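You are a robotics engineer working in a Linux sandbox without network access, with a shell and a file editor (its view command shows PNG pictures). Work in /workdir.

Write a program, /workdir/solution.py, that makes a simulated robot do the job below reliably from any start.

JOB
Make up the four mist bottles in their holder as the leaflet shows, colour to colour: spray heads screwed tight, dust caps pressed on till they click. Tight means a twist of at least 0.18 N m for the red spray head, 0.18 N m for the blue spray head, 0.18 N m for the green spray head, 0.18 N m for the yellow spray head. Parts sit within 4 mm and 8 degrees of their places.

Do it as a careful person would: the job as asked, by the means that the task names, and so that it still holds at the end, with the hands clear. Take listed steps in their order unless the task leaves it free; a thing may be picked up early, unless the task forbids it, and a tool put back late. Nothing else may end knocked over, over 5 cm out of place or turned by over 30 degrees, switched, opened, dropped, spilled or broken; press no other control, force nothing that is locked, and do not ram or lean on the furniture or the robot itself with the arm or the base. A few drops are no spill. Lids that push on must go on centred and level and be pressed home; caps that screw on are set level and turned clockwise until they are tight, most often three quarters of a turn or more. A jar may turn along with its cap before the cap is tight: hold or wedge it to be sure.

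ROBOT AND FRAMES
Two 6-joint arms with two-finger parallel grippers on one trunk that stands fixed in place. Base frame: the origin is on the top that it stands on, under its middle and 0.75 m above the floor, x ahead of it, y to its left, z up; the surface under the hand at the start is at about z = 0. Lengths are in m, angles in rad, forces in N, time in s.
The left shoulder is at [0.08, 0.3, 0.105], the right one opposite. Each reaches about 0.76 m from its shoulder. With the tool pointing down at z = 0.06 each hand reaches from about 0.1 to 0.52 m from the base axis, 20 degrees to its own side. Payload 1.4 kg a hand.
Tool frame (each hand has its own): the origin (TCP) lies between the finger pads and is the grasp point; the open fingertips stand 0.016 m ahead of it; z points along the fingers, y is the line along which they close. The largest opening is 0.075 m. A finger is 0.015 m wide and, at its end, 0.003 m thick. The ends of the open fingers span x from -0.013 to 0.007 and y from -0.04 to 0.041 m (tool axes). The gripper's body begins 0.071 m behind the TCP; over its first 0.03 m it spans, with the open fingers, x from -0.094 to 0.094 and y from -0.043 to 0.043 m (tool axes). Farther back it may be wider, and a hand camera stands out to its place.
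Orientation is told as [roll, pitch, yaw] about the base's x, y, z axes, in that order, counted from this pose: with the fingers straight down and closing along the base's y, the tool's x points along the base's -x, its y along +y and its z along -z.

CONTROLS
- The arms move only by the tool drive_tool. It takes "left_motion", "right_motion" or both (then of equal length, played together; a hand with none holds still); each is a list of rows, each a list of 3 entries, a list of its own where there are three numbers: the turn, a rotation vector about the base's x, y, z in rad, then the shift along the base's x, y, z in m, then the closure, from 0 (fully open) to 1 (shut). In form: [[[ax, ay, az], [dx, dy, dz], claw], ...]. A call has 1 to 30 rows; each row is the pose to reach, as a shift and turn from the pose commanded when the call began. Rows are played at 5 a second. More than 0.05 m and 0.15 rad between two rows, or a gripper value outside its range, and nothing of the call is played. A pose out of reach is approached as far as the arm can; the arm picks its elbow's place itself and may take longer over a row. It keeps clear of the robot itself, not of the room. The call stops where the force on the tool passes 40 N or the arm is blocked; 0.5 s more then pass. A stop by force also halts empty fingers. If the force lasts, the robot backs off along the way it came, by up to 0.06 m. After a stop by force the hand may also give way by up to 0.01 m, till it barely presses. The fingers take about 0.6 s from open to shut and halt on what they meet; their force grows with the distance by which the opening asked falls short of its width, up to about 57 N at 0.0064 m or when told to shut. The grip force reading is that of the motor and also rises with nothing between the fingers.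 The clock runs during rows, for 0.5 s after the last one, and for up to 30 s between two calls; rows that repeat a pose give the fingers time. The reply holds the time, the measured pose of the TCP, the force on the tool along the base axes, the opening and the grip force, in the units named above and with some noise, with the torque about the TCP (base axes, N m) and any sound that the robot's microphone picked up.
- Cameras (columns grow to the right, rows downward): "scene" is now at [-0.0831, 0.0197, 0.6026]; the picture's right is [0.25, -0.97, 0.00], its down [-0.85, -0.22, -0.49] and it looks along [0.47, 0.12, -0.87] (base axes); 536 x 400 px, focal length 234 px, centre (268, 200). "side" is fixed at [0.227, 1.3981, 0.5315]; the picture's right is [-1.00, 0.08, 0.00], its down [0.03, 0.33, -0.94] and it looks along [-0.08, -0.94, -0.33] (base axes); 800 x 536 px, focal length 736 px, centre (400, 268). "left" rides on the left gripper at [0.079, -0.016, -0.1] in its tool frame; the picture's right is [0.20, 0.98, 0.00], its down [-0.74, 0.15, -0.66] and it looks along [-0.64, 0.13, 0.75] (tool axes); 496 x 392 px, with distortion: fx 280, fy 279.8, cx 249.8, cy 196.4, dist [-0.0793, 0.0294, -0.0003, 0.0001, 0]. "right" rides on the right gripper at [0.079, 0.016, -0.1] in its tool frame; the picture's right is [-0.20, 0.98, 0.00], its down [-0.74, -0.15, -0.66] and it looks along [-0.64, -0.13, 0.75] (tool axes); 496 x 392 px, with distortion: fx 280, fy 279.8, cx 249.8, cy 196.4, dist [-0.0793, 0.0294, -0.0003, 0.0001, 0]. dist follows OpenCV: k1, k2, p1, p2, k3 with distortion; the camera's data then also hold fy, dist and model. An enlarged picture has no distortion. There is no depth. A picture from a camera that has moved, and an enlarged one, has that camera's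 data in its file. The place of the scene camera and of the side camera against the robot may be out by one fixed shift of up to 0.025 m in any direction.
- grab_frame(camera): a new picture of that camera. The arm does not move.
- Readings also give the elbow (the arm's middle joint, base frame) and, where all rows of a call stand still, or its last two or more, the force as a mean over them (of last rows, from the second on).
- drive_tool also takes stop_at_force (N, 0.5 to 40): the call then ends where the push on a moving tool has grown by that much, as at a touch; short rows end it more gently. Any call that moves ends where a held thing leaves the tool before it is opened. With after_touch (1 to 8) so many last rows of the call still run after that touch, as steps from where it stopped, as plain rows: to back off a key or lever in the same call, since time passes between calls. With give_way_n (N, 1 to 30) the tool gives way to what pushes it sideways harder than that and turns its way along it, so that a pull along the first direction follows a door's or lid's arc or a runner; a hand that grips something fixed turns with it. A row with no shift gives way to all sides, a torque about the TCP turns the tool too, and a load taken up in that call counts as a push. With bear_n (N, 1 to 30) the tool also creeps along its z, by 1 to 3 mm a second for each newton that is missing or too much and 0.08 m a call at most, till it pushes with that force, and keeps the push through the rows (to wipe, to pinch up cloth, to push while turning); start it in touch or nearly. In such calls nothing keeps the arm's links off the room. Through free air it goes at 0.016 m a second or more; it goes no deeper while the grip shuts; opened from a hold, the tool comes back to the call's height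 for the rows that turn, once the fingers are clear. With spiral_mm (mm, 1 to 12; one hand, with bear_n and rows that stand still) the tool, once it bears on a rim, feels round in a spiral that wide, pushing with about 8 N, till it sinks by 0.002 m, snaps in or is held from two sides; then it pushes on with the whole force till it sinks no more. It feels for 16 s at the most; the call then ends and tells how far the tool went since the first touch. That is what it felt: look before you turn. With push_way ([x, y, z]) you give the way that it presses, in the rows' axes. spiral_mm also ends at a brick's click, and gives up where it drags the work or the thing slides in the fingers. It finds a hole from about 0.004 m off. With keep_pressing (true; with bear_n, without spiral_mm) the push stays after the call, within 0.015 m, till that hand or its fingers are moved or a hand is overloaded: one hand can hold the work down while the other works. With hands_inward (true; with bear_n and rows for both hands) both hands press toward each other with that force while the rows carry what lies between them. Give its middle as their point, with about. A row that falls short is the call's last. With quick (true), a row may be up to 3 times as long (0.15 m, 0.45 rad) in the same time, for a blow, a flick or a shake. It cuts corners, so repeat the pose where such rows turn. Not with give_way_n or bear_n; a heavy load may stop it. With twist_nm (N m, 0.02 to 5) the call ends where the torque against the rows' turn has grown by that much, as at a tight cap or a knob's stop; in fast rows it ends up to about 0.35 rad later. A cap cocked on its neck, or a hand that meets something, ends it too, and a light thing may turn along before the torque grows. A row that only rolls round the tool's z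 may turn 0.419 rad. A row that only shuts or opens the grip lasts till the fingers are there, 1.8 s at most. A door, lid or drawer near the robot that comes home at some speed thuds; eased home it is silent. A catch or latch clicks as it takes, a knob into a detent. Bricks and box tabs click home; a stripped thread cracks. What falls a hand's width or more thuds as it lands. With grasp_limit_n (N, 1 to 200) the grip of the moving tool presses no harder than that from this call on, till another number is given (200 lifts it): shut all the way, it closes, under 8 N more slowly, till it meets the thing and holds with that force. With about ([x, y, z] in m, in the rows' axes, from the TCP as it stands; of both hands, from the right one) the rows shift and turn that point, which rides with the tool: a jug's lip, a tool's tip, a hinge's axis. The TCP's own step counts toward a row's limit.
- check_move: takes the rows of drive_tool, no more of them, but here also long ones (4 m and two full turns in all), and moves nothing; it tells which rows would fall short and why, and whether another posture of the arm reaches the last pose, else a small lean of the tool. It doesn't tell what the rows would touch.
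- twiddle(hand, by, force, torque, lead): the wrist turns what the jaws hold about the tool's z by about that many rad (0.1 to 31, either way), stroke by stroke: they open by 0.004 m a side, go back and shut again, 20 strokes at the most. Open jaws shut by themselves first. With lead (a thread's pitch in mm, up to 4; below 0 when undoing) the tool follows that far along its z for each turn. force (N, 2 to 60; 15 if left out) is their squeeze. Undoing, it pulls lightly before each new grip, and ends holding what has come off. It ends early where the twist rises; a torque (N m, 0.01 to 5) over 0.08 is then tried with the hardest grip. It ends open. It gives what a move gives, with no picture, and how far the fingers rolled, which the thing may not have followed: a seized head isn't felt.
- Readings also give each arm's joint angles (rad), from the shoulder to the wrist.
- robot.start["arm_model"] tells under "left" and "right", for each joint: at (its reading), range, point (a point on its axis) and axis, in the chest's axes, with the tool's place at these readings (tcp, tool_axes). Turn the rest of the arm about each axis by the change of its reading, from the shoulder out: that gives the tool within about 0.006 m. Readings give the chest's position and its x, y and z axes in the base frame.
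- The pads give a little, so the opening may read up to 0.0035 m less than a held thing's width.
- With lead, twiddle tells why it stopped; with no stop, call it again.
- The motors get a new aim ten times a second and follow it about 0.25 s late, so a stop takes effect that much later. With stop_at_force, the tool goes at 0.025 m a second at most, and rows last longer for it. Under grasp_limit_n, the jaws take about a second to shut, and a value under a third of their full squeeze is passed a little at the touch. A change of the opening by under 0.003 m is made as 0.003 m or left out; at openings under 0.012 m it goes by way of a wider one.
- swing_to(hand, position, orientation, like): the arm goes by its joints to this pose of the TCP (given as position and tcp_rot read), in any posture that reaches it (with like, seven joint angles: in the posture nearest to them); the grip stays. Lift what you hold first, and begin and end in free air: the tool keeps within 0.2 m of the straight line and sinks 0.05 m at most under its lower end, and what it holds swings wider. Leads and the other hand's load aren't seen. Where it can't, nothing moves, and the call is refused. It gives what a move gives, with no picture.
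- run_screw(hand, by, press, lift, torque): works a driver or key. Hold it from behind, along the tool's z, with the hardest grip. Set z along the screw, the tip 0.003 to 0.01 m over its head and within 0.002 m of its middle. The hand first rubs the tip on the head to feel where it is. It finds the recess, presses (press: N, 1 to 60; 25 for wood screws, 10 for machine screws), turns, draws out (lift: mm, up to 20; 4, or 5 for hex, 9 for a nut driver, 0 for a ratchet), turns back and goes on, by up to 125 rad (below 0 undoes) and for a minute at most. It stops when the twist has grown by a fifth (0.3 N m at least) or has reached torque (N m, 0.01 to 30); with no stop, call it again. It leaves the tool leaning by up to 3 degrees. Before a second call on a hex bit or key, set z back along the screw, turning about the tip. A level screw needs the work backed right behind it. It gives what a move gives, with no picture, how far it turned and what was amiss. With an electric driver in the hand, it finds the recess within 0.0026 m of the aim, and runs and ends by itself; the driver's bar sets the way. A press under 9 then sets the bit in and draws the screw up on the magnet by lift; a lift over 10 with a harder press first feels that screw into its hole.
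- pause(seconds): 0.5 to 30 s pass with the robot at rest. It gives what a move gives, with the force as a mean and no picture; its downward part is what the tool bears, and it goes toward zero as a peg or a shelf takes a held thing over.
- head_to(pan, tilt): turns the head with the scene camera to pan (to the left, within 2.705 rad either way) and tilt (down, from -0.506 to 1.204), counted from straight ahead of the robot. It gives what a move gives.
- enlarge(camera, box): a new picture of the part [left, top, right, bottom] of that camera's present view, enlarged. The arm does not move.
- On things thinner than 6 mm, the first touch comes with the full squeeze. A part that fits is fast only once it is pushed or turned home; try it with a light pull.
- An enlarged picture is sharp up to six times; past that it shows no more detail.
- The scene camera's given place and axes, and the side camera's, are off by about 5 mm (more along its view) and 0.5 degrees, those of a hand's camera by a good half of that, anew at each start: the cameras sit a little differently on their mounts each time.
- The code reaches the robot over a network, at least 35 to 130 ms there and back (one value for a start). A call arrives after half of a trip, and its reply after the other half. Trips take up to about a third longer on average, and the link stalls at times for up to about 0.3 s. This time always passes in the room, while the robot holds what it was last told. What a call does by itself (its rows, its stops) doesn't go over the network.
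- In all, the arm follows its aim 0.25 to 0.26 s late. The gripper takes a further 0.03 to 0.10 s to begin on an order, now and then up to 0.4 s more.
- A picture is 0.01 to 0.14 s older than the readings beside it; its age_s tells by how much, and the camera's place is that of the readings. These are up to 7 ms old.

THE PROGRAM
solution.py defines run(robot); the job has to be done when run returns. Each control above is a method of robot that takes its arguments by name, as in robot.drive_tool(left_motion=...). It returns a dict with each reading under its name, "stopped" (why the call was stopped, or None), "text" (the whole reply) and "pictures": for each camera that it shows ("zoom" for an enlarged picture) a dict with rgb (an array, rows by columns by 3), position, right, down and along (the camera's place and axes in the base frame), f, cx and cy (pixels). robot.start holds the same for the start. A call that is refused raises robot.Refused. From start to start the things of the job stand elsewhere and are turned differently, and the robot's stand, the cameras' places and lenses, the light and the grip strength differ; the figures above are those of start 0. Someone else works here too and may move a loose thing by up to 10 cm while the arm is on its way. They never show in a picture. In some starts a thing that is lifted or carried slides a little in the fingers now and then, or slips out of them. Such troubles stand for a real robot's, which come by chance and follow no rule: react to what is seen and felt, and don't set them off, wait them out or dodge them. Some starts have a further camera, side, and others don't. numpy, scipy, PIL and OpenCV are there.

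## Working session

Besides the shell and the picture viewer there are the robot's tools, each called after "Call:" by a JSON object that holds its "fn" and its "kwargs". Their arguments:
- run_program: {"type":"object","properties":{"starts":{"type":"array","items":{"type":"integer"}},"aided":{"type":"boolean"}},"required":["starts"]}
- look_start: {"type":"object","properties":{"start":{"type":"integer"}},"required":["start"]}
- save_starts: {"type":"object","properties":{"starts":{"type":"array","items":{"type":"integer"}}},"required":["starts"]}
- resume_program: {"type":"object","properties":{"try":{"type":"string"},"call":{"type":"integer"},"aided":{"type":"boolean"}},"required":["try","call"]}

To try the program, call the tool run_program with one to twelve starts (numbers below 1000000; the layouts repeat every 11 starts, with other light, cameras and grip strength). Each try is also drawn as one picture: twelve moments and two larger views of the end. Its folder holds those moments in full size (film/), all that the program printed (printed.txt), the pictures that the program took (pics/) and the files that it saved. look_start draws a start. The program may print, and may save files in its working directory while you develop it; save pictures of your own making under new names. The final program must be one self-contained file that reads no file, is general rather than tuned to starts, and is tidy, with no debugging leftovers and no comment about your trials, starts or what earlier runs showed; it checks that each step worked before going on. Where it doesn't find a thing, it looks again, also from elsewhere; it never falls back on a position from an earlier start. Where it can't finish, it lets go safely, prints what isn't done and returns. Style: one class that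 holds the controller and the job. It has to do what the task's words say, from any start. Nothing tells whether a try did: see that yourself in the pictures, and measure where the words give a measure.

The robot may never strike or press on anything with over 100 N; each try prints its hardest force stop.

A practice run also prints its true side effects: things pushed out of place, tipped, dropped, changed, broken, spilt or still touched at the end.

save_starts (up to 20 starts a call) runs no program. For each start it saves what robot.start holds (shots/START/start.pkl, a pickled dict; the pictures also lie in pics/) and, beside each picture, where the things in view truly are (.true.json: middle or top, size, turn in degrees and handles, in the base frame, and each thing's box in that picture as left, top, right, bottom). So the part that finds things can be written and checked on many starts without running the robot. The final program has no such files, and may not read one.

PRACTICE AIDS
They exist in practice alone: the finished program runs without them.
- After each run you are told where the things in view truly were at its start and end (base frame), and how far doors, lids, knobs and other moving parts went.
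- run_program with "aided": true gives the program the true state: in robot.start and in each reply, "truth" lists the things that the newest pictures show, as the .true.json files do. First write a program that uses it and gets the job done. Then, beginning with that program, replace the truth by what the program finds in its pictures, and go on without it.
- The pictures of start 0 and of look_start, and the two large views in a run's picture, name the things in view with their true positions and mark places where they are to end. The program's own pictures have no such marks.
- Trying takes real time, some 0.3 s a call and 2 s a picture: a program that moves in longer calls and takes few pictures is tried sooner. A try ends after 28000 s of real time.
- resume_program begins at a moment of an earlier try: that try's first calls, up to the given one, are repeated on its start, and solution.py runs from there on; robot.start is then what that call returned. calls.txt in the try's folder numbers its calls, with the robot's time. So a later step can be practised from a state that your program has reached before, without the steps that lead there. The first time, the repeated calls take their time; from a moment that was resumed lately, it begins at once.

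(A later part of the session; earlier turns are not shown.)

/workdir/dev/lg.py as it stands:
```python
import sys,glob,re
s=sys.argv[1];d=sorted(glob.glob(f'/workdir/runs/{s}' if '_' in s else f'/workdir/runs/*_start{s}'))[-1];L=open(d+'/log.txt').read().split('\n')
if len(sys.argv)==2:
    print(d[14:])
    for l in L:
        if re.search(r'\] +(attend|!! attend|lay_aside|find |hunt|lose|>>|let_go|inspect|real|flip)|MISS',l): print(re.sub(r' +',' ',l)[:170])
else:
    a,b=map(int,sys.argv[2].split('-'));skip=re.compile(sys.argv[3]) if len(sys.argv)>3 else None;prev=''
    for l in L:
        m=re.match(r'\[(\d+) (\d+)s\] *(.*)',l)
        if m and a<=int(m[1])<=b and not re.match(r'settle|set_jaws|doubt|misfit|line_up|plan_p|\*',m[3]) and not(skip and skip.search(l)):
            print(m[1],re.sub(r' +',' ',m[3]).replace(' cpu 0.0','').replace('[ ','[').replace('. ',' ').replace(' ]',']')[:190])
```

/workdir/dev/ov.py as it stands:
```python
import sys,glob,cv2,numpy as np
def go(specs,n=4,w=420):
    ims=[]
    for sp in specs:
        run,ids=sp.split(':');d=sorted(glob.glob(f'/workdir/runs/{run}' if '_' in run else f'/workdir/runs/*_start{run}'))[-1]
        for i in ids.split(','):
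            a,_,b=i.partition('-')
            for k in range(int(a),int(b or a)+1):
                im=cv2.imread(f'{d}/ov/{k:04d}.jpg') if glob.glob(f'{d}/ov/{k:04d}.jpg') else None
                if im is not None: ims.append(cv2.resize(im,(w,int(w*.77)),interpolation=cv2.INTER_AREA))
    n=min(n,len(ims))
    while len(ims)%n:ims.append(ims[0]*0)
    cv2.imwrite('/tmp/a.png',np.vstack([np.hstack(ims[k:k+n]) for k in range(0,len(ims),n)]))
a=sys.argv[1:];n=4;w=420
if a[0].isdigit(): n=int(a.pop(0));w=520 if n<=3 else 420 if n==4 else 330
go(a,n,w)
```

```bash
cd /workdir; cat src/c_est.py src/f_move.py src/b2_plan.py
```

```text
class MistBottleJob:
    """The controller of both arms and the job that they do."""

    def __init__(self, robot):
        self.robot, self.troubles = robot, (RuntimeError, ValueError, robot.Refused)
        self.errors, self.covariance = np.zeros(0), np.zeros((0, 0))
        self.scene_slot = self.add_errors([0.015] * 3 + [0.003, 0.003, 0.005] + [0.007] * 3)
        self.gains = {name: white_balance(picture["rgb"]) for name, picture in robot.start["pictures"].items()}
        self.random = np.random.default_rng(1)
        self.snaps, self.desk = 0, None
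        self.things, self.arms = [], []
        self.add_arm("left", 1)
        self.add_arm("right", -1)
        self.note(robot.start)
        self.lenses = {name: self.as_view(name, robot.start["pictures"][name]) for name in ("scene", "left", "right")}
        self.leaflet, self.holder, self.rack, self.jaws = map(self.add_thing, ("leaflet", "holder", "rack", "jaws"))
        self.bottles, self.heads, self.caps = ([self.add_thing(kind, colour) for colour in COLOURS]
                                               for kind in ("bottle", "head", "cap"))
        self.tubes = [self.add_thing("tube") for _ in SLOTS]
        self.stacks = list(map(list, zip(self.bottles, self.tubes, self.heads, self.caps)))
        for hole, (bottle, tube, head, cap) in zip(HOLES, self.stacks):
            for part, support in ((bottle, self.holder), (tube, bottle), (head, bottle), (cap, head)):
                part.support, part.seat = support, pose(hole * (part is bottle)) @ SEATS[part.kind]

    def add_arm(self, name, side):
        """`home` is where the readings put its shoulder, `base` where that is believed to be.

        `barred` lists the postures in which it has been blocked.
        """
        home = pose((0.06, 0.3 * side, 0.105))
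        arm = Record(name=name, kind="arm", side=side, home=home, base=home, held=None, retreat=None, barred=[],
                     joints=None, aim=None, lag=np.zeros(6), gap=0.075, claw=0.0,
                     stand=self.add_errors([0.015] * 3 + [0.012, 0.012, 1e-5]),
                     offsets=self.add_errors([0.025, 0.025, 0.03, 0.045, 0.03, 0.045]),
                     sag=self.add_errors([1e-5, 0.002, 0.003, 0.007, 0.007, 0.007]),
                     drift=self.add_errors(DRIFT),
                     mount=self.add_errors([0.002, 0.002, 0.005] + [0.0035] * 3))
        self.errors[arm.sag] = SAG
        self.arms.append(arm)
        for tool in home @ pose(WELL_READ) @ DOWN:
            arm.joints = solve_joints(home, tool)
            frame, rows = self.locate(arm)
            self.observe(rows[:3], (tool - frame)[:3, 3], np.full(3, 0.006))

    def note(self, reply):
        """Takes in the readings of a reply."""
        self.snaps += any(line.startswith("heard") and ("snap" in line or "click" in line)
                          for line in reply.get("text", "").splitlines())
        for arm in self.arms:
            q = reply[arm.name + "_joint angles"]
            joints = np.array([-arm.side * q[0], q[1], q[3], q[4], arm.side * (math.pi / 2 - q[5]), -arm.side * q[6]])
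            tool = pose(reply[arm.name + "_position"], Rotation.from_euler(
                "xyz", reply[arm.name + "_tcp_rot"]).as_matrix()) @ DOWN
            finer = solve_joints(arm.home, tool)
            if abs(finer - joints).max() < 0.003:
                joints = finer
            if abs(joints - arm.joints).max() > 0.004:
                kept = np.exp(-np.linalg.norm(joints - arm.joints) / 1.5)
                self.errors[arm.drift] *= kept
                self.rewrite(arm.drift, kept * self.selector(arm.drift), DRIFT * math.sqrt(1 - kept ** 2))
            arm.joints, arm.gap = joints, reply[arm.name + "_finger_gap"]
        return reply

    # ------------------------------------------------------------ the filter

    def add_errors(self, sigmas):
        start, count = len(self.errors), len(sigmas)
        self.errors = np.r_[self.errors, np.zeros(count)]
        self.covariance = np.pad(self.covariance, (0, count))
        self.covariance[start:, start:] = np.diag(np.square(sigmas))
        return slice(start, start + count)

    def selector(self, slot):
        return np.eye(slot.stop - slot.start, len(self.errors), slot.start)

    def rewrite(self, slot, rows, sigmas):
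        """Makes the errors in a slot a linear mix of all errors, plus fresh noise."""
        cross = rows @ self.covariance
        self.covariance[slot], self.covariance[:, slot] = cross, cross.T
        self.covariance[slot, slot] = cross @ rows.T + np.diag(np.square(sigmas))

    def loosen(self, thing, sigmas):
        """Allows for a move of a thing against its parent; a held one turns about the jaws."""
        spread = lever(thing.local[:3, 3] * (thing.parent in self.arms)) * sigmas
        self.covariance[thing.slot, thing.slot] += spread @ spread.T

    def joint_errors(self, arm, joints):
        torques = weight_torques(link_frames(arm.base, joints))
        return self.errors[arm.offsets] + self.errors[arm.drift] + self.errors[arm.sag] * torques

    def true_joints(self, arm):
        return arm.joints + self.joint_errors(arm, arm.joints)

    def frame(self, node):
        """Where a hand or a thing is believed to be."""
        if node is None:
            return pose()
        if node.kind == "arm":
            return tool_pose(node.base, self.true_joints(node))
        return self.frame(node.parent) @ node.local

    def locate(self, node):
        """Its frame, and how the filter's errors move that frame."""
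        if node is None:
            return pose(), np.zeros((6, len(self.errors)))
        if node.kind == "arm":
            frames = link_frames(node.base, self.true_joints(node))
            rows = (self.selector(node.offsets) + self.selector(node.drift)
                    + weight_torques(frames)[:, None] * self.selector(node.sag))
            return frames[6], (jacobian(frames, frames[6, :3, 3]) @ rows
                               + lever((frames[6] - node.base)[:3, 3]) @ self.selector(node.stand))
        parent, rows = self.locate(node.parent)
        frame = parent @ node.local
        return frame, lever(frame[:3, 3] - parent[:3, 3]) @ rows + twice(parent[:3, :3]) @ self.selector(node.slot)

    def locate_camera(self, view):
        if view.arm is None:
            shift, mount = np.split(self.errors[self.scene_slot], [3])
            own_shift, own_mount = np.split(self.selector(self.scene_slot), [3])
            frame = pose(shift) @ view.given @ nudged(pose(), mount)
            return frame, np.pad(own_shift, ((0, 3), (0, 0))) + twice(frame[:3, :3]) @ own_mount
        hand, rows = self.locate(view.arm)
        frame = hand @ CAMERA_MOUNTS[view.arm.name] @ nudged(pose(), self.errors[view.arm.mount])
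        return frame, lever(frame[:3, 3] - hand[:3, 3]) @ rows + twice(frame[:3, :3]) @ self.selector(view.arm.mount)

    def relative(self, located, reference):
        """How the errors move one located frame against another, and the covariance of that."""
        rows = located[1] - lever(located[0][:3, 3] - reference[0][:3, 3]) @ reference[1]
        return rows, rows @ self.covariance @ rows.T

    def correct(self, rows, information, evidence):
        cross = self.covariance @ rows.T
        gain = cross @ np.linalg.inv(np.eye(len(rows)) + information @ rows @ cross)
        self.errors += gain @ evidence
        self.covariance -= gain @ information @ cross.T
        self.covariance = (self.covariance + self.covariance.T) / 2
        for thing in self.things:
            thing.local = nudged(thing.local, self.errors[thing.slot])
            self.errors[thing.slot] = 0
        for arm in self.arms:
            arm.base = nudged(arm.home, self.errors[arm.stand])

    def observe(self, rows, misses, sigmas):
        self.correct(rows, np.diag(1 / np.square(sigmas)), misses / np.square(sigmas))

    def add_thing(self, kind, colour=None):
        thing = Record(slot=self.add_errors([0.01] * 6), kind=kind, colour=colour, form=SHAPES[kind],
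                       name=" ".join(filter(None, (colour, NAMES[kind]))),
                       known=False, missed=False, parent=None, local=pose(), origin=None, way=None,
                       sense=0.0, score=0.0, done=False, tries=0)
        self.things.append(thing)
        return thing

    def put(self, thing, parent, local, sigmas):
        """Sets a thing's pose on a parent afresh."""
        thing.parent, thing.local, thing.known = parent, local, True
        self.rewrite(thing.slot, 0 * self.selector(thing.slot), sigmas)

    def hand_over(self, thing, parent):
        """Lets a thing ride on another parent from where it now is."""
        located, base = self.locate(thing), self.locate(parent)
        thing.parent, thing.local = parent, inverse(base[0]) @ located[0]
        self.rewrite(thing.slot, twice(base[0][:3, :3].T) @ self.relative(located, base)[0], np.zeros(6))

    def flip(self, thing):
        """Turns a thing that looks alike either way end for end."""
        flipped = thing.local @ FLIPS[thing.kind]
        self.rewrite(thing.slot, lever(flipped[:3, 3] - thing.local[:3, 3]) @ self.selector(thing.slot), np.zeros(6))
        thing.local, thing.sense = flipped, -thing.sense

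    # ------------------------------------------------------------ moving

    def follow(self, arm, postures, pace=1.0, touching=False, **stops):
        """Drives through true postures and gives the reason if that was stopped.

        In free air the rows count from where the arm is, in touch from where it was last sent.
        """
        postures = np.array(postures)
        if np.isnan(postures).any():
            raise RuntimeError(f"the {arm.name} arm does not reach")
        aims = postures - self.joint_errors(arm, postures - self.joint_errors(arm, postures))
        aims = np.vstack([arm.aim if touching else arm.joints, aims])
        aims = np.vstack([joint_line(a, b, 0.02) for a, b in zip(aims, aims[1:])])
        change = np.diff(tool_pose(arm.home, aims), axis=0)
        effort = np.max([np.linalg.norm(change[:, :3, 3], axis=1) / 0.04, abs(np.diff(aims, axis=0)).max(1) / 0.14,
                         np.linalg.norm(change[:, :3, :3], axis=(1, 2)) / math.sqrt(2) / 0.125], axis=0)
        effort = np.r_[0, np.cumsum(effort + 1e-9)] / pace
        marks = np.r_[np.linspace(0, effort[-1], math.ceil(effort[-1]) + 1), effort[-1]]
        aims = np.array([np.interp(marks, effort, column) for column in aims.T]).T
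        lags = np.array(list(itertools.accumulate(
            np.diff(aims, axis=0), lambda lag, step: np.clip(lag + 4 * step, -BACKLASH, BACKLASH), initial=arm.lag)))
        for first in range(0, len(aims) - 1, 28):
            start, *poses = tool_pose(arm.home, (aims + lags - lags[0])[first:first + 29])
            rows = [[step[3:].tolist(), step[:3].tolist(), arm.claw] for step in (between(start, end) for end in poses)]
            reply = self.note(self.robot.drive_tool(**{arm.name + "_motion": rows}, **stops))
            arm.aim, arm.lag = (arm.joints, np.zeros(6)) if reply["stopped"] else (aims[-1], lags[-1])
            if reply["stopped"]:
                return reply["stopped"]
        return None

    def move(self, arm, postures, pace=1.0, touching=False):
        stopped = self.follow(arm, postures, pace, touching)
        if stopped:
            raise RuntimeError(stopped)

    def travel(self, arm, goal, optional=False):
        """Goes round everything to a posture and tells whether there was a way."""
        postures = [] if np.isnan(goal).any() else self.route(arm, goal)
        if not len(postures) and not optional:
            raise RuntimeError(f"the {arm.name} arm finds no clear way")
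        for posture in postures:
            self.move(arm, [posture])
            if np.linalg.norm(between(self.frame(arm), tool_pose(arm.base, posture))[:3]) > 0.03:
                raise RuntimeError(f"the {arm.name} arm fell short")
        return len(postures) > 0

    def slide(self, arm, goal, pace=0.5, touching=False):
        """Takes the tool to a pose in a straight line."""
        start = self.frame(arm)
        step = between(start, goal)
        count = math.ceil(max(np.linalg.norm(step[:3]) / 0.012, np.linalg.norm(step[3:]) / 0.1, 1))
        poses = np.array([nudged(start, step * (index + 1) / count) for index in range(count)])
        self.move(arm, solve_joints(arm.base, poses), pace, touching)

    def settle(self, arm, goal, within=0.0007, rounds=4):
        """Slides to a pose and works off what the soft joints leave, but does not force its way."""
        before = np.zeros(3)
        for round_ in range(rounds):
            shift, spin = between(self.frame(arm), goal).reshape(2, 3)
            if np.linalg.norm(shift) < within and np.linalg.norm(spin) < 0.013 + 10 * within:
                break
            if round_ > 1 and shift @ unit(before) > max(0.005, 0.7 * np.linalg.norm(before)):
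                arm.barred += [] if arm.held else [solve_joints(arm.base, goal)]
                raise RuntimeError(f"the {arm.name} hand is blocked")
            self.slide(arm, goal, 0.4)
            before = shift

    def pushing(self, arm, tools, force):
        """Postures to aim for so that the soft arm presses down at these poses."""
        joints = solve_joints(arm.base, tools)
        return np.array([posture - force * jacobian(frames, frames[6, :3, 3])[2] / STIFFNESS
                         for posture, frames in zip(joints, link_frames(arm.base, joints))])

    def set_jaws(self, arm, gap, force=20):
        if gap == 0 or abs(arm.gap - gap) > 0.002:
            arm.claw = float(np.clip(1 - gap / 0.075, 0, 1))
            self.note(self.robot.drive_tool(**{arm.name + "_motion": [[[0, 0, 0], [0, 0, 0], arm.claw]]},
                                            grasp_limit_n=force))

    def park(self, arm, swing=0.0):
        posture = PARK + np.r_[swing * arm.side, np.zeros(5)]
        if abs(self.true_joints(arm) - posture).max() > 0.15:
            self.travel(arm, posture)

    def other(self, arm):
        return self.arms[arm is self.arms[0]]

    def reach(self, arm, tool):
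        """Takes a hand to a pose, with the other one out of the way."""
        self.park(self.other(arm))
        self.travel(arm, solve_joints(arm.base, tool))
        arm.retreat = tool

    def withdraw(self, arm):
        """Goes straight back to the last pose that was clear of the work."""
        tool, arm.retreat = arm.retreat, None
        if tool is not None:
            self.settle(arm, tool, 0.005, rounds=2)



# ---------------------------------------------------------------- grips and clearance

PARK = np.array([0, -0.9, 2.0, -0.2, 0, 0])
SPINS = turn(2, np.radians(np.arange(0, 360, 10)))
WIGGLE = (0.1, 0.2, 0.1, 0, -0.1, -0.2, -0.1, 0)
PITCH = 0.0028
PATIENCE = 6    # failures after which a part is given up
TIGHT = 0.21, 0.25    # N m, both over what the job asks for
LIGHT_PUSH, HARD_PUSH = 10, 25    # N on a head, so that its bottle does not turn along


def style(stations, point, leans, best_lean, opening, back, lift, deeper=0.0, **more):
    """Grips at heights on a part's axis, with the tool leaning from that axis by some degrees.

    A nearly level tool goes `deeper`.  The part's `centred` points come to lie midway between the jaws.
    """
    grips = [pose(station * Z) @ turn(1, -math.radians(lean)) @ DOWN
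             @ pose(np.interp(lean, (50, 80), (0, deeper)) * Z - point)
             for station in stations for lean in leans]
    dislike = [0.15 * rank + 0.002 * abs(abs(lean) - best_lean) for rank in range(len(stations)) for lean in leans]
    return Record(grips=np.array(grips), dislike=np.array(dislike), opening=opening, back=back, lift=lift,
                  centred=np.outer(stations[0] + np.array([-0.008, 0.008]), Z), **more)


def askew(station, depth, skews, opening, widths):
    """Grips on a lying part that are turned about the tool's z, as far as from end to end."""
    way = style((station,), (0, 0, depth), range(-130, 131, 10), 90, opening, 0.035, 0.035, widths=widths, force=15)
    keep = way.dislike < 0.09
    way.grips = (way.grips[keep, None] @ turn(2, np.radians(skews))).reshape(-1, 4, 4)
    way.dislike, way.centred = np.repeat(way.dislike[keep], len(skews)), station * Z[None]
    return way


def endwise(length, depth):
    """Grips on the two ends of a lying part."""
    grips = pose(length / 2 * Z) @ turn(0, np.radians([-90, 90])) @ pose(-depth * Z)
    return Record(grips=grips, dislike=np.zeros(2), opening=length + 0.014, back=0.035, lift=0.035,
                  centred=length / 2 * Z + 0.008 * AROUND[::8], widths=(length, length), force=15)


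# A carried part is lined up at the `entry` heights over its seat until its place is known within `sure`.
# It is lowered to `drop` over the seat and let go once it is within `snug`, in the end within `slack`,
# and no more than `lean` off the upright.
STYLES = {
    "bottle": style((0.09, 0.07), (-0.004, 0, 0.003), range(-110, 111, 10), 25, 0.075, 0.075, 0.065,
                    widths=(0.046, 0.046), force=20, entry=(0.043,), drop=0.0005, snug=0.006, slack=0.015, lean=0.07, sure=0.0015),
    "tube": style((0.1295,), (0.0005, 0, 0.0105), range(-60, 101, 10), 45, 0.03, 0.055, 0.138, deeper=0.003,
                  widths=(0.0098, 0.0098), force=15, entry=(0.125, 0.02), drop=0.002, snug=0.008, slack=0.008, lean=0.1, sure=0.002),
    "head": style((0.009,), (-0.002, 0, 0.008), range(-130, 131, 10), 85, 0.05, 0.055, 0.06,
                  widths=(0.03, 0.03), force=20, entry=(0.028, 0.011), drop=0.001, snug=0.0045, slack=0.0085, lean=0.25, sure=0.001),
    "cap": style((0.017,), (-0.002, 0, 0.009), range(-130, 131, 10), 80, 0.044, 0.055, 0.06,
                 widths=(0.0232, 0.0232), force=20, entry=(0.03,), drop=0.001, snug=0.0085, slack=0.0085, lean=0.25, sure=0.001),
    "screw": style((0.0105,), (-0.003, 0, 0.008), range(0, 51, 5), 0, 0.046, 0.045, 0.01, widths=(0.03, 0.03)),
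    "press": style((0.03,), (0.004, 0, 0.0154), range(0, 61, 10), 15, 0.0, 0.02, 0.03),
}
# These grips need less room.  They only serve to take a part to a better place on the table.
SPARE_STYLES = {
    "bottle": [style((0.095, 0.05), (-0.002, 0, 0.007), range(-110, 111, 10), 25, 0.062, 0.04, 0.035,
                     widths=(0.046, 0.046), force=20),
               style((0.129,), (-0.001, 0, 0.0105), range(-110, 111, 10), 25, 0.04, 0.03, 0.025,
                     widths=(0.022, 0.022), force=20)],
    "tube": [],
    "head": [style((0.009,), (-0.001, 0, 0.0095), range(-155, 156, 10), 85, 0.042, 0.035, 0.035, widths=(0.03, 0.03), force=20),
             endwise(0.0438, 0.0125), askew(0.013, 0.01, (-45, -25, 25, 45), 0.06, (0.018, 0.05))],
    "cap": [style((0.015,), (-0.001, 0, 0.0095), range(-145, 146, 10), 90, 0.035, 0.035, 0.035, widths=(0.0233, 0.0233), force=20),
            endwise(0.03, 0.009), askew(0.015, 0.009, (-55, -25, 25, 55), 0.048, (0.0233, 0.038))],
}
SEATS = {"bottle": pose(0.005 * Z), "tube": pose(0.019 * Z), "head": pose(0.129 * Z), "cap": pose(0.02 * Z)}
HEAD_HOME, CAP_HOME = 0.12, 0.0187    # heights on the bottle and on the head when screwed and pressed home


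def spun(frames):
    """Frames of round parts turned about their axes in steps, the first with its y level."""
    level = frames @ turn(2, np.arctan2(frames[..., 2, 1], frames[..., 2, 0]))
    return level[..., None, :, :] @ SPINS


def obstacles(bodies):
    """The solids of some bodies as arrays, each solid about its own middle."""
    pieces = [(piece, frame) for _, form, frame in bodies for piece in form.solids]
    return Record(inverse=inverse(np.array([frame @ pose(piece.middle) for piece, frame in pieces])),
                  sizes=np.array([np.r_[piece.half, piece.taper] for piece, _ in pieces]))


def distances(points, sizes):
    """Signed distances from points, given in the solids' frames, to boxes and cones."""
    (x, y, z), (a, b, c, taper) = np.moveaxis(points, -1, 0), np.moveaxis(sizes, -1, 0)
    radial = (np.hypot(x, y) - a + abs(taper) * c - taper * np.clip(z, -c, c)) / np.hypot(1, taper)
    boxy = np.isnan(taper)
    gaps = np.where(boxy, abs(x) - a, radial), np.where(boxy, abs(y) - b, -1), abs(z) - c
    return np.sqrt(sum(gap.clip(0) ** 2 for gap in gaps)) + functools.reduce(np.maximum, gaps).clip(None, 0)


def clearance(arm, joints, gap, world, load=None, enough=0.025):
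    """The room round an arm and its load in many postures, less a pad that grows away from the fingertips."""
    frames = link_frames(arm.base, joints)
    least = np.full(len(joints), enough)
    own = obstacles([(arm, form, pose()) for link, form in LIMBS if link < 2] + [(arm, FOOT, pose())])
    below = np.concatenate([frames[:, :2], np.broadcast_to(arm.base, (len(joints), 1, 4, 4))], axis=1)
    places = np.concatenate([np.broadcast_to(world.inverse, (len(joints),) + world.inverse.shape),
                             own.inverse @ inverse(below)], axis=1)
    sizes = np.vstack([world.sizes, own.sizes + np.outer((1, 0, 0), (0.015, 0.015, 0.015, 0))])
    for link, form, offset in arm_shapes(arm.side, gap)[:-1] + ([(6, load.form, load.local)] if load else []):
        placed = frames[:, link] @ offset
        count = len(sizes) if link == 6 else len(world.sizes)
        centres = np.einsum("nmij,nj->nmi", places[:, :count, :3], placed @ np.r_[form.middle, 1])
        rows, columns = np.nonzero(distances(centres, sizes[:count]) < form.radius + 0.012 + least[:, None].clip(0))
        local = places[rows, columns] @ placed[rows]
        for piece in form.solids:
            pad = 0.012 if link < 6 else max(0, -0.045 * offset[2] @ np.r_[piece.middle, 1])
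            apart = distances(local[:, :3] @ np.r_[piece.middle, 1], sizes[columns]) - np.linalg.norm(piece.half)
            near = (apart - pad < least[rows]) & (least[rows] > -0.01)
            apart = distances(carry(local[near], piece.skin), sizes[columns[near], None]).min(1, initial=1)
            np.minimum.at(least, rows[near], apart - pad if link > 1 else 2.5 * (apart - 0.003))
    return least


def lowest(arm, joints):
    """The height of the lowest point of the forearm and the hand in many postures."""
    frames = link_frames(arm.base, joints)
    return np.min([carry(frames[:, link] @ offset, piece.corners)[..., 2].min(1)
                   for link, form, offset in arm_shapes(arm.side, arm.gap) if link > 1 for piece in form.solids], axis=0)


def joint_line(start, end, step=0.04):
    return np.linspace(start, end, math.ceil(abs(end - start).max() / step) + 2)


def longest_run(flags):
    """Indices of the longest stretch of true flags round a circle."""
    runs = [list(group) for good, group in itertools.groupby(range(2 * len(flags)), lambda i: flags[i % len(flags)])
            if good]
    return np.array(max(runs, key=len, default=[]), int)[:len(flags)] % len(flags)
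```

```bash
cd /workdir/dev; export PYTHONPATH=$PYTHONPATH:/workdir/dev:/workdir; python lg.py 047_start103 195-262 | cut -c1-230 | head -150; python ov.py 3 047_start103:215,216,219,223,229,236
```

```text
195 see#195 right f262 0.2s ra:0.99/1 tu:0.85/13 tu:0.75/1 tu:0.80/1 tu:0.78/1 | tu E[-1.5 0.4 -0] 0d 
199 left [-0.3 0.4 2.5] [-0.1 -0.4 -0.3] F [0.2, 1.0, -0.7]
200 see#200 right f617 0.1s ra:0.99/1 tu:0.80/6 tu:0.86/3 tu:0.85/4 | tu E[-1.6 0.2 -0.3] 0d 
203 left [-0.5 -0.2 -0.4] [-0 0 0.2] F [-0.8, 0.1, 0.5]
207 left [0.1 0.4 -0.4] [-0 0.2 0.1] F [-1.0, 0.9, 1.6]
208 gap 0.0086 38.0
209 left [-2.7 -0.8 1.3] [0.1 -0.2 -0.6] F [-0.4, -0.1, -0.3]
210 see#210 right f394 0.1s tu:0.76/2 | tu E[-3.1 1.2 -0.3] 1d 
210 deliver dip tube
210 -> [0 0 0.] 0.7944
210 put_down right red mist bottle [0 0 19.]
210 route right [1.19, 0.0, 1.77, -0.03, 0.15, 0.04] 2 legs cpu 0.1
213 see#213 right f262 0.1s tu:0.77/1 | tu E[-0.8 -1.8 -1.6] 1d rbo E[4.4 4.7 -0.2] 0d MISS
214 left [-0.2 -0.5 -0.1] [-0.1 0 -0] F [0.9, 1.4, 0.9]
215 see#215 right f472 0.1s tu:0.77/2 | tu E[-0.7 -2.1 -0.7] 1d rbo E[4.4 4.7 -0.2] 0d MISS
215 -> 0.007171
216 see#216 scene f1588 0.3s ho:0.86/8 rbo:0.92/6 bbo:0.90/21 ~tu:0.47/1 | tu E[-1 -2.2 -0.8] 1d rbo E[4.6 8.2 -0.4] 0d MISS
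216 -> 0.0071
216 take_view left [0.27, 0.16, 0.15]
216 route left [0.16, -0.79, 2.38, 0.91, 0.81, -0.34] 2 legs cpu 0.5
219 see#219 left f819 1.2s ~rbo:0.19/0 tu:0.91/6 ~bbo:0.36/1 | tu E[-0.6 -0 -2.4] 1d 
219 -> 0.002516
219 -> 0.002516
222 left [-0.1 -0.2 0.2] [-0.1 0.1 0] F [-0.5, -3.7, -2.6]
223 see#223 right f478 0.1s tu:0.74/1 | tu E[-1.2 0.5 -2.2] 0d rbo E[4.8 8.2 -0.4] 0d MISS
223 -> 0.002521
224 see#224 scene f1588 0.1s ho:0.96/1 rbo:0.91/4 bbo:0.92/2 tu:0.56/5 | tu E[-4.3 2.4 -2.2] 0d rbo E[4.6 8.3 -0.3] 0d 
224 -> 0.001681
228 left [0.4 0.3 1.6] [0.1 -0.1 -0.3] F [-0.8, 0.4, 1.7]
229 see#229 right f481 0.1s tu:0.76/0 | tu E[-2.2 0.8 -2.5] 1d rbo E[4.6 8.3 -0.3] 0d MISS
229 -> 0.001739
230 see#230 scene f1592 0.2s ho:0.97/1 rbo:0.90/2 bbo:0.94/2 tu:0.58/11 | tu E[-3.3 1.6 -2.4] 1d rbo E[4.5 8.3 -0.3] 0d 
230 -> 0.00164
230 -> 0.00164
230 route left [0.0, -0.9, 2.0, -0.2, 0.0, 0.0] 2 legs cpu 0.1
236 left [0.4 -0.2 -1.3] [-0.2 0.1 0] F [0.4, 3.6, 1.3]
239 !! settle RuntimeError('the right hand is blocked')
239 !! line_up RuntimeError('the right hand is blocked')
239 !! put_down RuntimeError('the right hand is blocked')
239 !! deliver RuntimeError('the right hand is blocked')
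239 !! attend RuntimeError('the right hand is blocked')
239 recover
242 left [1 0.9 -0.2] [0.1 -0 -0.1] F [-0.3, 0.6, -2.6]
242 attend dip tube
242 deliver dip tube
242 -> [0 0 0.] 0.7491
242 put_down right red mist bottle [0 0 19.]
242 route right [1.31, 0.08, 1.68, 0.02, 0.53, 0.12] 2 legs
245 see#245 right f262 0.1s tu:0.78/1 | tu E[-5.7 0.1 -2.2] 2d rbo E[16.5 16.3 -4.3] 20d MISS
249 left [0 -1 -0.6] [-0.2 -0.1 -0.3] F [0.0, 1.0, 0.8]
250 see#250 right f476 0.1s tu:0.80/1 | tu E[-4 -1.7 -2.2] 2d rbo E[16.5 16.3 -4.3] 20d MISS
250 -> 0.004543
251 TIPPED red mist bottle 0.13->0.96 16
251 see#251 scene f1592 0.9s ho:0.97/2 rbo:0.96/11 ~bbo:0.40/1 tu:0.79/2 | tu E[0.8 4.7 -2.7] 4d rbo E[4.2 9.2 -0.4] 32d 
251 -> 0.005644
251 take_view left [0.27, 0.17, 0.15]
251 route left [0.47, -0.81, 2.62, 0.81, 1.19, -0.55] 1 legs
253 see#253 left f818 1.0s ~rbo:0.19/1 tu:0.89/11 | tu E[-5.1 3.7 -2.1] 2d 
253 -> 0.002807
257 left [-0.3 0.3 0.2] [-0 0.1 0.1] F [-0.6, -0.2, 1.1]
258 see#258 right f465 0.1s tu:0.76/12 | tu E[-5.5 3.3 -1] 9d rbo E[4.2 9 -0.4] 32d MISS
258 -> 0.003208
259 see#259 scene f1592 0.2s ~ho:0.98/1 rbo:0.94/0 ~tu:0.34/4 | tu E[-5.5 3.3 -1] 9d rbo E[4.2 9.1 -0.3] 32d MISS
259 -> 0.002967
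259 take_view left [0.27, 0.17, 0.15]
259 route left [0.57, -0.36, 2.63, 1.11, 1.36, -1.13] 2 legs cpu 0.1
262 see#262 left f706 2.9s rhe:0.96/9 bhe:0.83/1 ~yhe:0.45/3 ~ho:0.42/2 ~rbo:0.18/0 ~bbo:0.15/0 ~gbo:0.24/1 tu:0.89/12 | tu E[-1.5 3.3 2.5] 9d 
262 -> 0.002422
```

View /tmp/a.png

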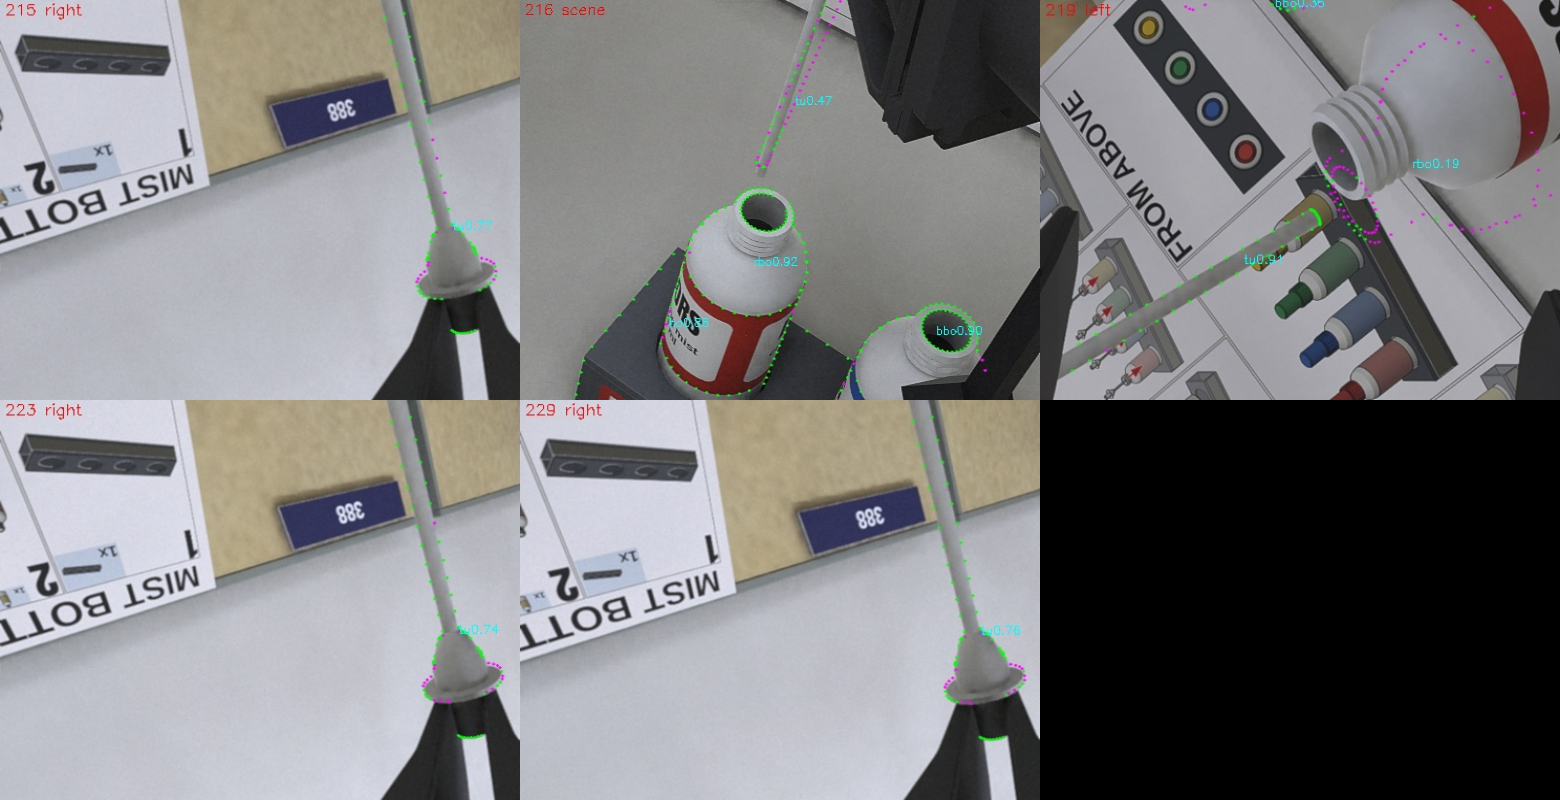

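```bash
cd /workdir; sed -n 1,235p src/b_vision.py
```

```text
# ---------------------------------------------------------------- pictures

HUES = {"red": (0, 14), "blue": (218, 12), "green": (132, 22), "yellow": (43, 10)}    # middle, half width
PALEST = {"red": 0.35, "blue": 0.36, "green": 0.3, "yellow": 0.47}
BORDER = 48


def white_balance(rgb):
    pixels = rgb.reshape(-1, 3).astype(np.float32)
    top = pixels.max(1)
    greyish = (top > np.percentile(top, 45)) & (np.ptp(pixels, axis=1) < 0.36 * top)
    return 150 / np.median(pixels[greyish] if greyish.sum() > 500 else pixels + 1, axis=0)


def camera_pose(picture):
    axes = np.array([picture["right"], picture["down"], picture["along"]]).T
    return pose(picture["position"], Rotation.from_matrix(axes).as_matrix())


def project(view, points):
    local = (points - view.pose[:3, 3]) @ view.pose[:3, :3]
    return local[..., :2] / np.maximum(local[..., 2:], 1e-3) * view.f + view.centre


def in_frame(view, pixels, border=3):
    return ((pixels > border) & (pixels < np.array(view.rgb.shape[1::-1]) - 1 - border)).all(-1)


def on_level(view, pixels, height):
    """Where the rays through these pixels meet a level plane."""
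    rays = np.c_[(np.atleast_2d(pixels) - view.centre) / view.f, np.ones(len(np.atleast_2d(pixels)))]
    rays = rays @ view.pose[:3, :3].T
    return view.pose[:3, 3] + rays * (height - view.pose[2, 3]) / np.minimum(rays[:, 2:], -1e-3)


def sample(image, pixels):
    flat = pixels.astype(np.float32).reshape(-1, pixels.shape[-2], 2)
    values = cv2.remap(image, flat, None, cv2.INTER_LINEAR, borderMode=cv2.BORDER_REPLICATE)
    return values.reshape(pixels.shape[:-1] + image.shape[2:])


def layer(view, colour=None):
    """How much of a colour each pixel holds, or its brightness."""
    if colour not in view.layers:
        if colour is None:
            view.layers[colour] = view.rgb.mean(2)
        else:
            hue, saturation, value = cv2.split(cv2.cvtColor(view.rgb, cv2.COLOR_RGB2HSV))
            off = abs((hue - HUES[colour][0] + 180) % 360 - 180) - HUES[colour][1]
            view.layers[colour] = saturation * value * np.clip(1 - off / 12, 0, 1)
    return view.layers[colour]


def colour_mask(view, colour):
    return layer(view, colour) > PALEST[colour] * (view.rgb.max(2) + 10)


def slopes(view, colour, tone, shrink):
    """The picture's gradient at a coarser scale, saturating at unit length, with a blank border."""
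    key = (colour if tone == TINT else None, tone, shrink)
    if key not in view.layers:
        image = cv2.resize(layer(view, key[0]), None, fx=1 / shrink, fy=1 / shrink, interpolation=cv2.INTER_AREA)
        image = cv2.GaussianBlur(image, (0, 0), 0.9)
        slope = np.array([cv2.Sobel(image, -1, *order, scale=1 / 8) for order in ((1, 0), (0, 1))])
        slope /= np.sqrt((slope ** 2).sum(0) + (6, 5, 2)[tone] ** 2)
        view.layers[key] = np.pad(slope, [(0, 0), (BORDER, BORDER), (BORDER, BORDER)])
    return view.layers[key]


def pierce(planes, eye, targets):
    """For each target and convex solid, the share of the way from the eye at which the ray enters."""
    rates = np.tensordot(targets - eye, planes[..., :3], (1, 2))
    crossings = -(planes[..., :3] @ eye + planes[..., 3]) / np.where(rates == 0, 1e-12, rates)
    enter = np.where(rates < 0, crossings, -np.inf).max(-1)
    leave = np.where(rates >= 0, crossings, np.inf).min(-1)
    return np.where((enter < leave) & (enter > 0), enter, np.inf)


def outline(view, form, frame, screens):
    """The rows of a shape's edges that should show in this view, with `screens` in the way."""
    eye = inverse(frame)[:3] @ view.pose[:, 3]
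    edges = form.edges
    sight = unit(eye - edges[:, :3])
    facing = (edges[:, 6:9] * sight).sum(1), (edges[:, 9:12] * sight).sum(1)
    edges = edges[np.where(edges[:, 16] > 0, facing[0] > 0.25, facing[0] * facing[1] < 0)]
    edges = edges[in_frame(view, project(view, carry(frame, edges[:, :3])))]
    points, marked = edges[:, :3], edges[:, 16] > 0
    across = unit(np.cross(edges[:, 3:6], points - eye))
    across *= np.sign((across * edges[:, 12:15]).sum(1, keepdims=True))
    shown = np.linalg.norm(np.cross(edges[:, 3:6], unit(points - eye)), axis=1) > 0.15
    probes = np.where(marked[:, None], points + 0.0005 * edges[:, 6:9], points + 0.0004 * across)
    shown &= pierce(form.planes, eye, probes).min(1) > np.where(marked, 1, 10)
    if len(screens):
        for side in (-0.001, 0.001):
            probes = carry(frame, points + np.where(marked[:, None], 3.5 * side * edges[:, 12:15] + 0.0005 * edges[:, 6:9],
                                                    side * across + 0.004 * unit(eye - points)))
            shown &= pierce(screens, view.pose[:3, 3], probes).min(1) > 1
    return edges[shown]


def trace(view, edges, frame):
    """Pixels of edge points, their outward normals, and how a step of the frame moves them."""
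    points = carry(frame, edges[:, :3])
    pixels = project(view, points)
    along, outward = (project(view, carry(frame, edges[:, :3] + 1e-4 * edges[:, k:k + 3])) - pixels for k in (3, 12))
    normals = unit(along[:, ::-1] * (1, -1))
    normals *= np.sign((normals * outward).sum(1, keepdims=True))
    local = (points - view.pose[:3, 3]) @ view.pose[:3, :3]
    pull = np.c_[normals, -(normals * local[:, :2]).sum(1) / local[:, 2]] * view.f / local[:, 2:]
    pull = pull @ view.pose[:3, :3].T
    return pixels, normals, np.hstack([pull, np.cross(points - frame[:3, 3], pull)])


def best_shift(view, colour, edges, pixels, normals, spread, shrink):
    """The shift in pixels that lays an outline best on the picture, and its score from 0 to 1."""
    reach = np.minimum(np.ceil(3 * np.sqrt(np.diag(spread)) / shrink), BORDER - 4).astype(int) + 1
    shifts = np.stack(np.meshgrid(*(np.arange(-r, r + 1) for r in reach)), axis=-1)
    score = np.zeros(shifts.shape[:2], np.float32)
    weights = np.where(edges[:, 15] == TINT, 2, 1).astype(np.float32)
    for tone in np.unique(edges[:, 15]).astype(int):
        chosen = edges[:, 15] == tone
        columns, rows = (np.round((pixels[chosen] + 0.5) / shrink - 0.5).astype(int) + BORDER - reach).T
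        dx, dy = (np.lib.stride_tricks.sliding_window_view(field, score.shape)[rows, columns]
                  for field in slopes(view, colour, tone, shrink))
        nx, ny = normals[chosen].T.astype(np.float32)[..., None, None]
        agree = nx * dx + ny * dy
        if tone == PLAIN:
            agree = agree ** 2 - (nx * dy - ny * dx) ** 2
        else:
            agree *= abs(agree) * (-1 if tone == TINT else 1)
        score += np.tensordot(weights[chosen] / weights.sum(), agree, 1)
    odds = np.einsum("ijk,kl,ijl->ij", shifts, np.linalg.inv(spread / shrink ** 2 + np.eye(2)), shifts)
    best = np.unravel_index(np.argmax(score - 0.012 * odds), score.shape)
    return shifts[best] * shrink, float(score[best])


def find_edges(view, colour, edges, pixels, normals, reach):
    """Offsets along the normals to the likeliest edges within reach, and how clear each is."""
    span = math.ceil(reach.max()) + 1
    steps = np.arange(-span - 1, span + 2)
    lines = pixels[:, None] + steps[:, None] * normals[:, None]
    lines = np.stack([lines + k * normals[:, None, ::-1] * (1, -1) for k in (-2, -1, 0, 1, 2)])
    change = np.gradient(sample(view.rgb, lines).mean(0), axis=1)[:, 1:-1]
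    strength = np.sqrt((change ** 2).mean(2))
    tones = edges[:, 15:16]
    if (tones == TINT).any():
        fading = -np.gradient(sample(layer(view, colour), lines).mean(0), axis=1)[:, 1:-1].clip(None, 0)
        strength = np.where(tones == TINT, 0.7 * fading + strength * np.clip(fading / 4, 0.15, 0.7), strength)
    strength = np.where(tones == DARK, change.mean(2).clip(0), strength)
    before, middle, after = strength[:, :-2], strength[:, 1:-1], strength[:, 2:]
    offsets = steps[2:-2] + (after - before) / np.maximum(2 * (2 * middle - before - after), 1e-6)
    clarity = np.where((middle >= before) & (middle > after), 1 - np.exp(-(middle / view.grain[tones.astype(int)]) ** 2), 0)
    appeal = clarity * middle ** 0.5 * np.exp(-2 * (offsets / reach[:, None]) ** 2)
    pick = np.arange(len(pixels)), appeal.argmax(1)
    return np.where(appeal[pick] > 0, offsets[pick], 0), np.where(appeal[pick] > 0, clarity[pick], 0)


def rough_fit(view, colour, edges, frame, doubt):
    """Tries shifts, and turns where they matter; gives a step, its score and the doubt left."""
    edges = edges[::len(edges) // 120 + 1]
    middle = carry(frame, edges[:, :3]).mean(0)
    drift = np.array([project(view, middle + 1e-4 * axis) - project(view, middle) for axis in np.eye(3)]).T / 1e-4
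    drift = drift @ lever(middle - frame[:3, 3])[:3]
    spread = drift @ doubt @ drift.T + np.eye(2) * 0.25
    gain = doubt @ drift.T @ np.linalg.inv(spread)
    rest = doubt - gain @ drift @ doubt
    pull = trace(view, edges, frame)[2]
    sizes, ways = np.linalg.eigh(pull @ rest @ pull.T / len(pull))
    sizes = np.sqrt(sizes.clip(1e-9))
    way = rest @ pull.T @ ways[:, -1] / sizes[-1] / math.sqrt(len(pull))
    shrink = int(np.clip(max(math.sqrt(np.diag(spread).max()) / 14, sizes[-1] / 3, sizes[-2] / 1.2), 1, 8))
    count = min(int(2.4 * sizes[-1] / shrink), 7)
    tries = []
    for share in np.linspace(-2.6, 2.6, 2 * count + 1) if count > 1 else [0]:
        pixels, normals, _ = trace(view, edges, nudged(frame, share * way))
        inside = in_frame(view, pixels)
        if inside.sum() >= 5:
            shift, score = best_shift(view, colour, edges[inside], pixels[inside], normals[inside], spread, shrink)
            tries.append((score * inside.mean() - 0.012 * share ** 2, share * way + gain @ shift))
    score, step = max(tries, key=lambda each: each[0], default=(0, np.zeros(6)))
    return step, score, rest - np.outer(way, way) * (1 - (1.3 / count) ** 2 if count > 1 else 0), shrink


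def fit(view, form, colour, frame, doubt, screens):
    """Fits a shape to a view, starting from a frame whose error has the covariance `doubt`."""
    edges = outline(view, form, frame, screens)
    if len(edges) < 10:
        return None
    scale = view.f / max((carry(frame, edges[:, :3]).mean(0) - view.pose[:3, 3]) @ view.pose[:3, 2], 0.02)
    step, _, rest, shrink = rough_fit(view, colour, edges, frame, doubt)
    bias, prior = 0.0, np.linalg.inv(doubt + 1e-10 * np.eye(6))
    noise = math.hypot(0.45, 0.00012 * scale)
    for round_ in range(7):
        if round_ in (0, 3):
            edges = outline(view, form, nudged(frame, step), screens)
            if len(edges) < 10:
                return None
        pixels, normals, pull = trace(view, edges, nudged(frame, step))
        loose = np.sqrt(np.einsum("ni,ij,nj->n", pull, rest, pull).clip(0))
        width = 1.5 * noise + np.minimum(loose + shrink, 8) * 0.5 ** round_
        offsets, clarity = find_edges(view, colour, edges, pixels, normals, 2 * width + 1)
        pull = np.c_[pull, edges[:, 16] == 0]
        misses = offsets - bias * pull[:, 6]
        weights = clarity / (1 + (misses / width) ** 2) ** 2 * min(1, 40 / len(edges)) / noise ** 2
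        information = (pull.T * weights) @ pull + np.diag([0] * 6 + [1 / (0.6 * noise) ** 2])
        evidence = (pull.T * weights) @ (offsets + pull[:, :6] @ step)
        solution = np.linalg.solve(information + np.pad(prior, (0, 1)), evidence)
        step, bias = solution[:6], solution[6]
    share = information[:6, 6] / information[6, 6]
    good = clarity * np.exp(-0.5 * (misses / (2 * noise)) ** 2)
    information, evidence = information[:6, :6] - np.outer(share, information[6, :6]), evidence[:6] - share * evidence[6]
    nod = lever(-0.12 * frame[:3, 2])[:, 3:] @ unit(np.cross(frame[:3, 2], frame[:3, 3] - view.pose[:3, 3]))
    temper = np.linalg.inv(np.eye(6) + information @ (np.diag(FIT_FLOOR ** 2) + np.outer(nod, nod) * form.slender))
    return Record(frame=nudged(frame, step), step=step, edges=edges, misses=misses, good=good, scale=scale,
                  quality=float(np.average(good, weights=np.where(edges[:, 15] == TINT, 2, 1))),
                  surprise=float(step @ prior @ step), evidence=temper @ evidence, information=temper @ information)


def bar(start, end, count, brightness):
    return np.c_[np.linspace(start, end, count) / 1000, np.full(count, brightness)]


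# Points on the large things, in mm, with their brightness against one another.
PATTERNS = {
    "holder": np.vstack([bar((-114, y, 39), (114, y, 39), 4, -1) for y in (-10, 0, 10)]
                        + [bar((-148, 0, 39), (148, 0, 39), 5, 0)] * 2
                        + [bar((-148, y, 39), (148, y, 39), 9, 0) for y in (-29, 29)]
                        + [bar((-150, y, 20), (150, y, 20), 6, 1) for y in (-65, 65)]
                        + [bar((-190, 0, 20), (190, 0, 20), 2, 1)] * 2),
    "rack": np.vstack([bar((-72, y, 129), (72, y, 129), 4, 1) for y in (-4, 0, 4)]
                      + [bar((-92, y, 127), (92, y, 127), 5, 0) for y in (-9, 0, 9)]),
    "leaflet": np.vstack([bar((-195, 0, 287), (-15, 0, 287), 6, 0.5), bar((30, 0, 287), (195, 0, 287), 5, 1),
                          bar((-195, 0, 237), (195, 0, 237), 9, 1), bar((-185, 0, 192), (-125, 0, 192), 4, 0),
```

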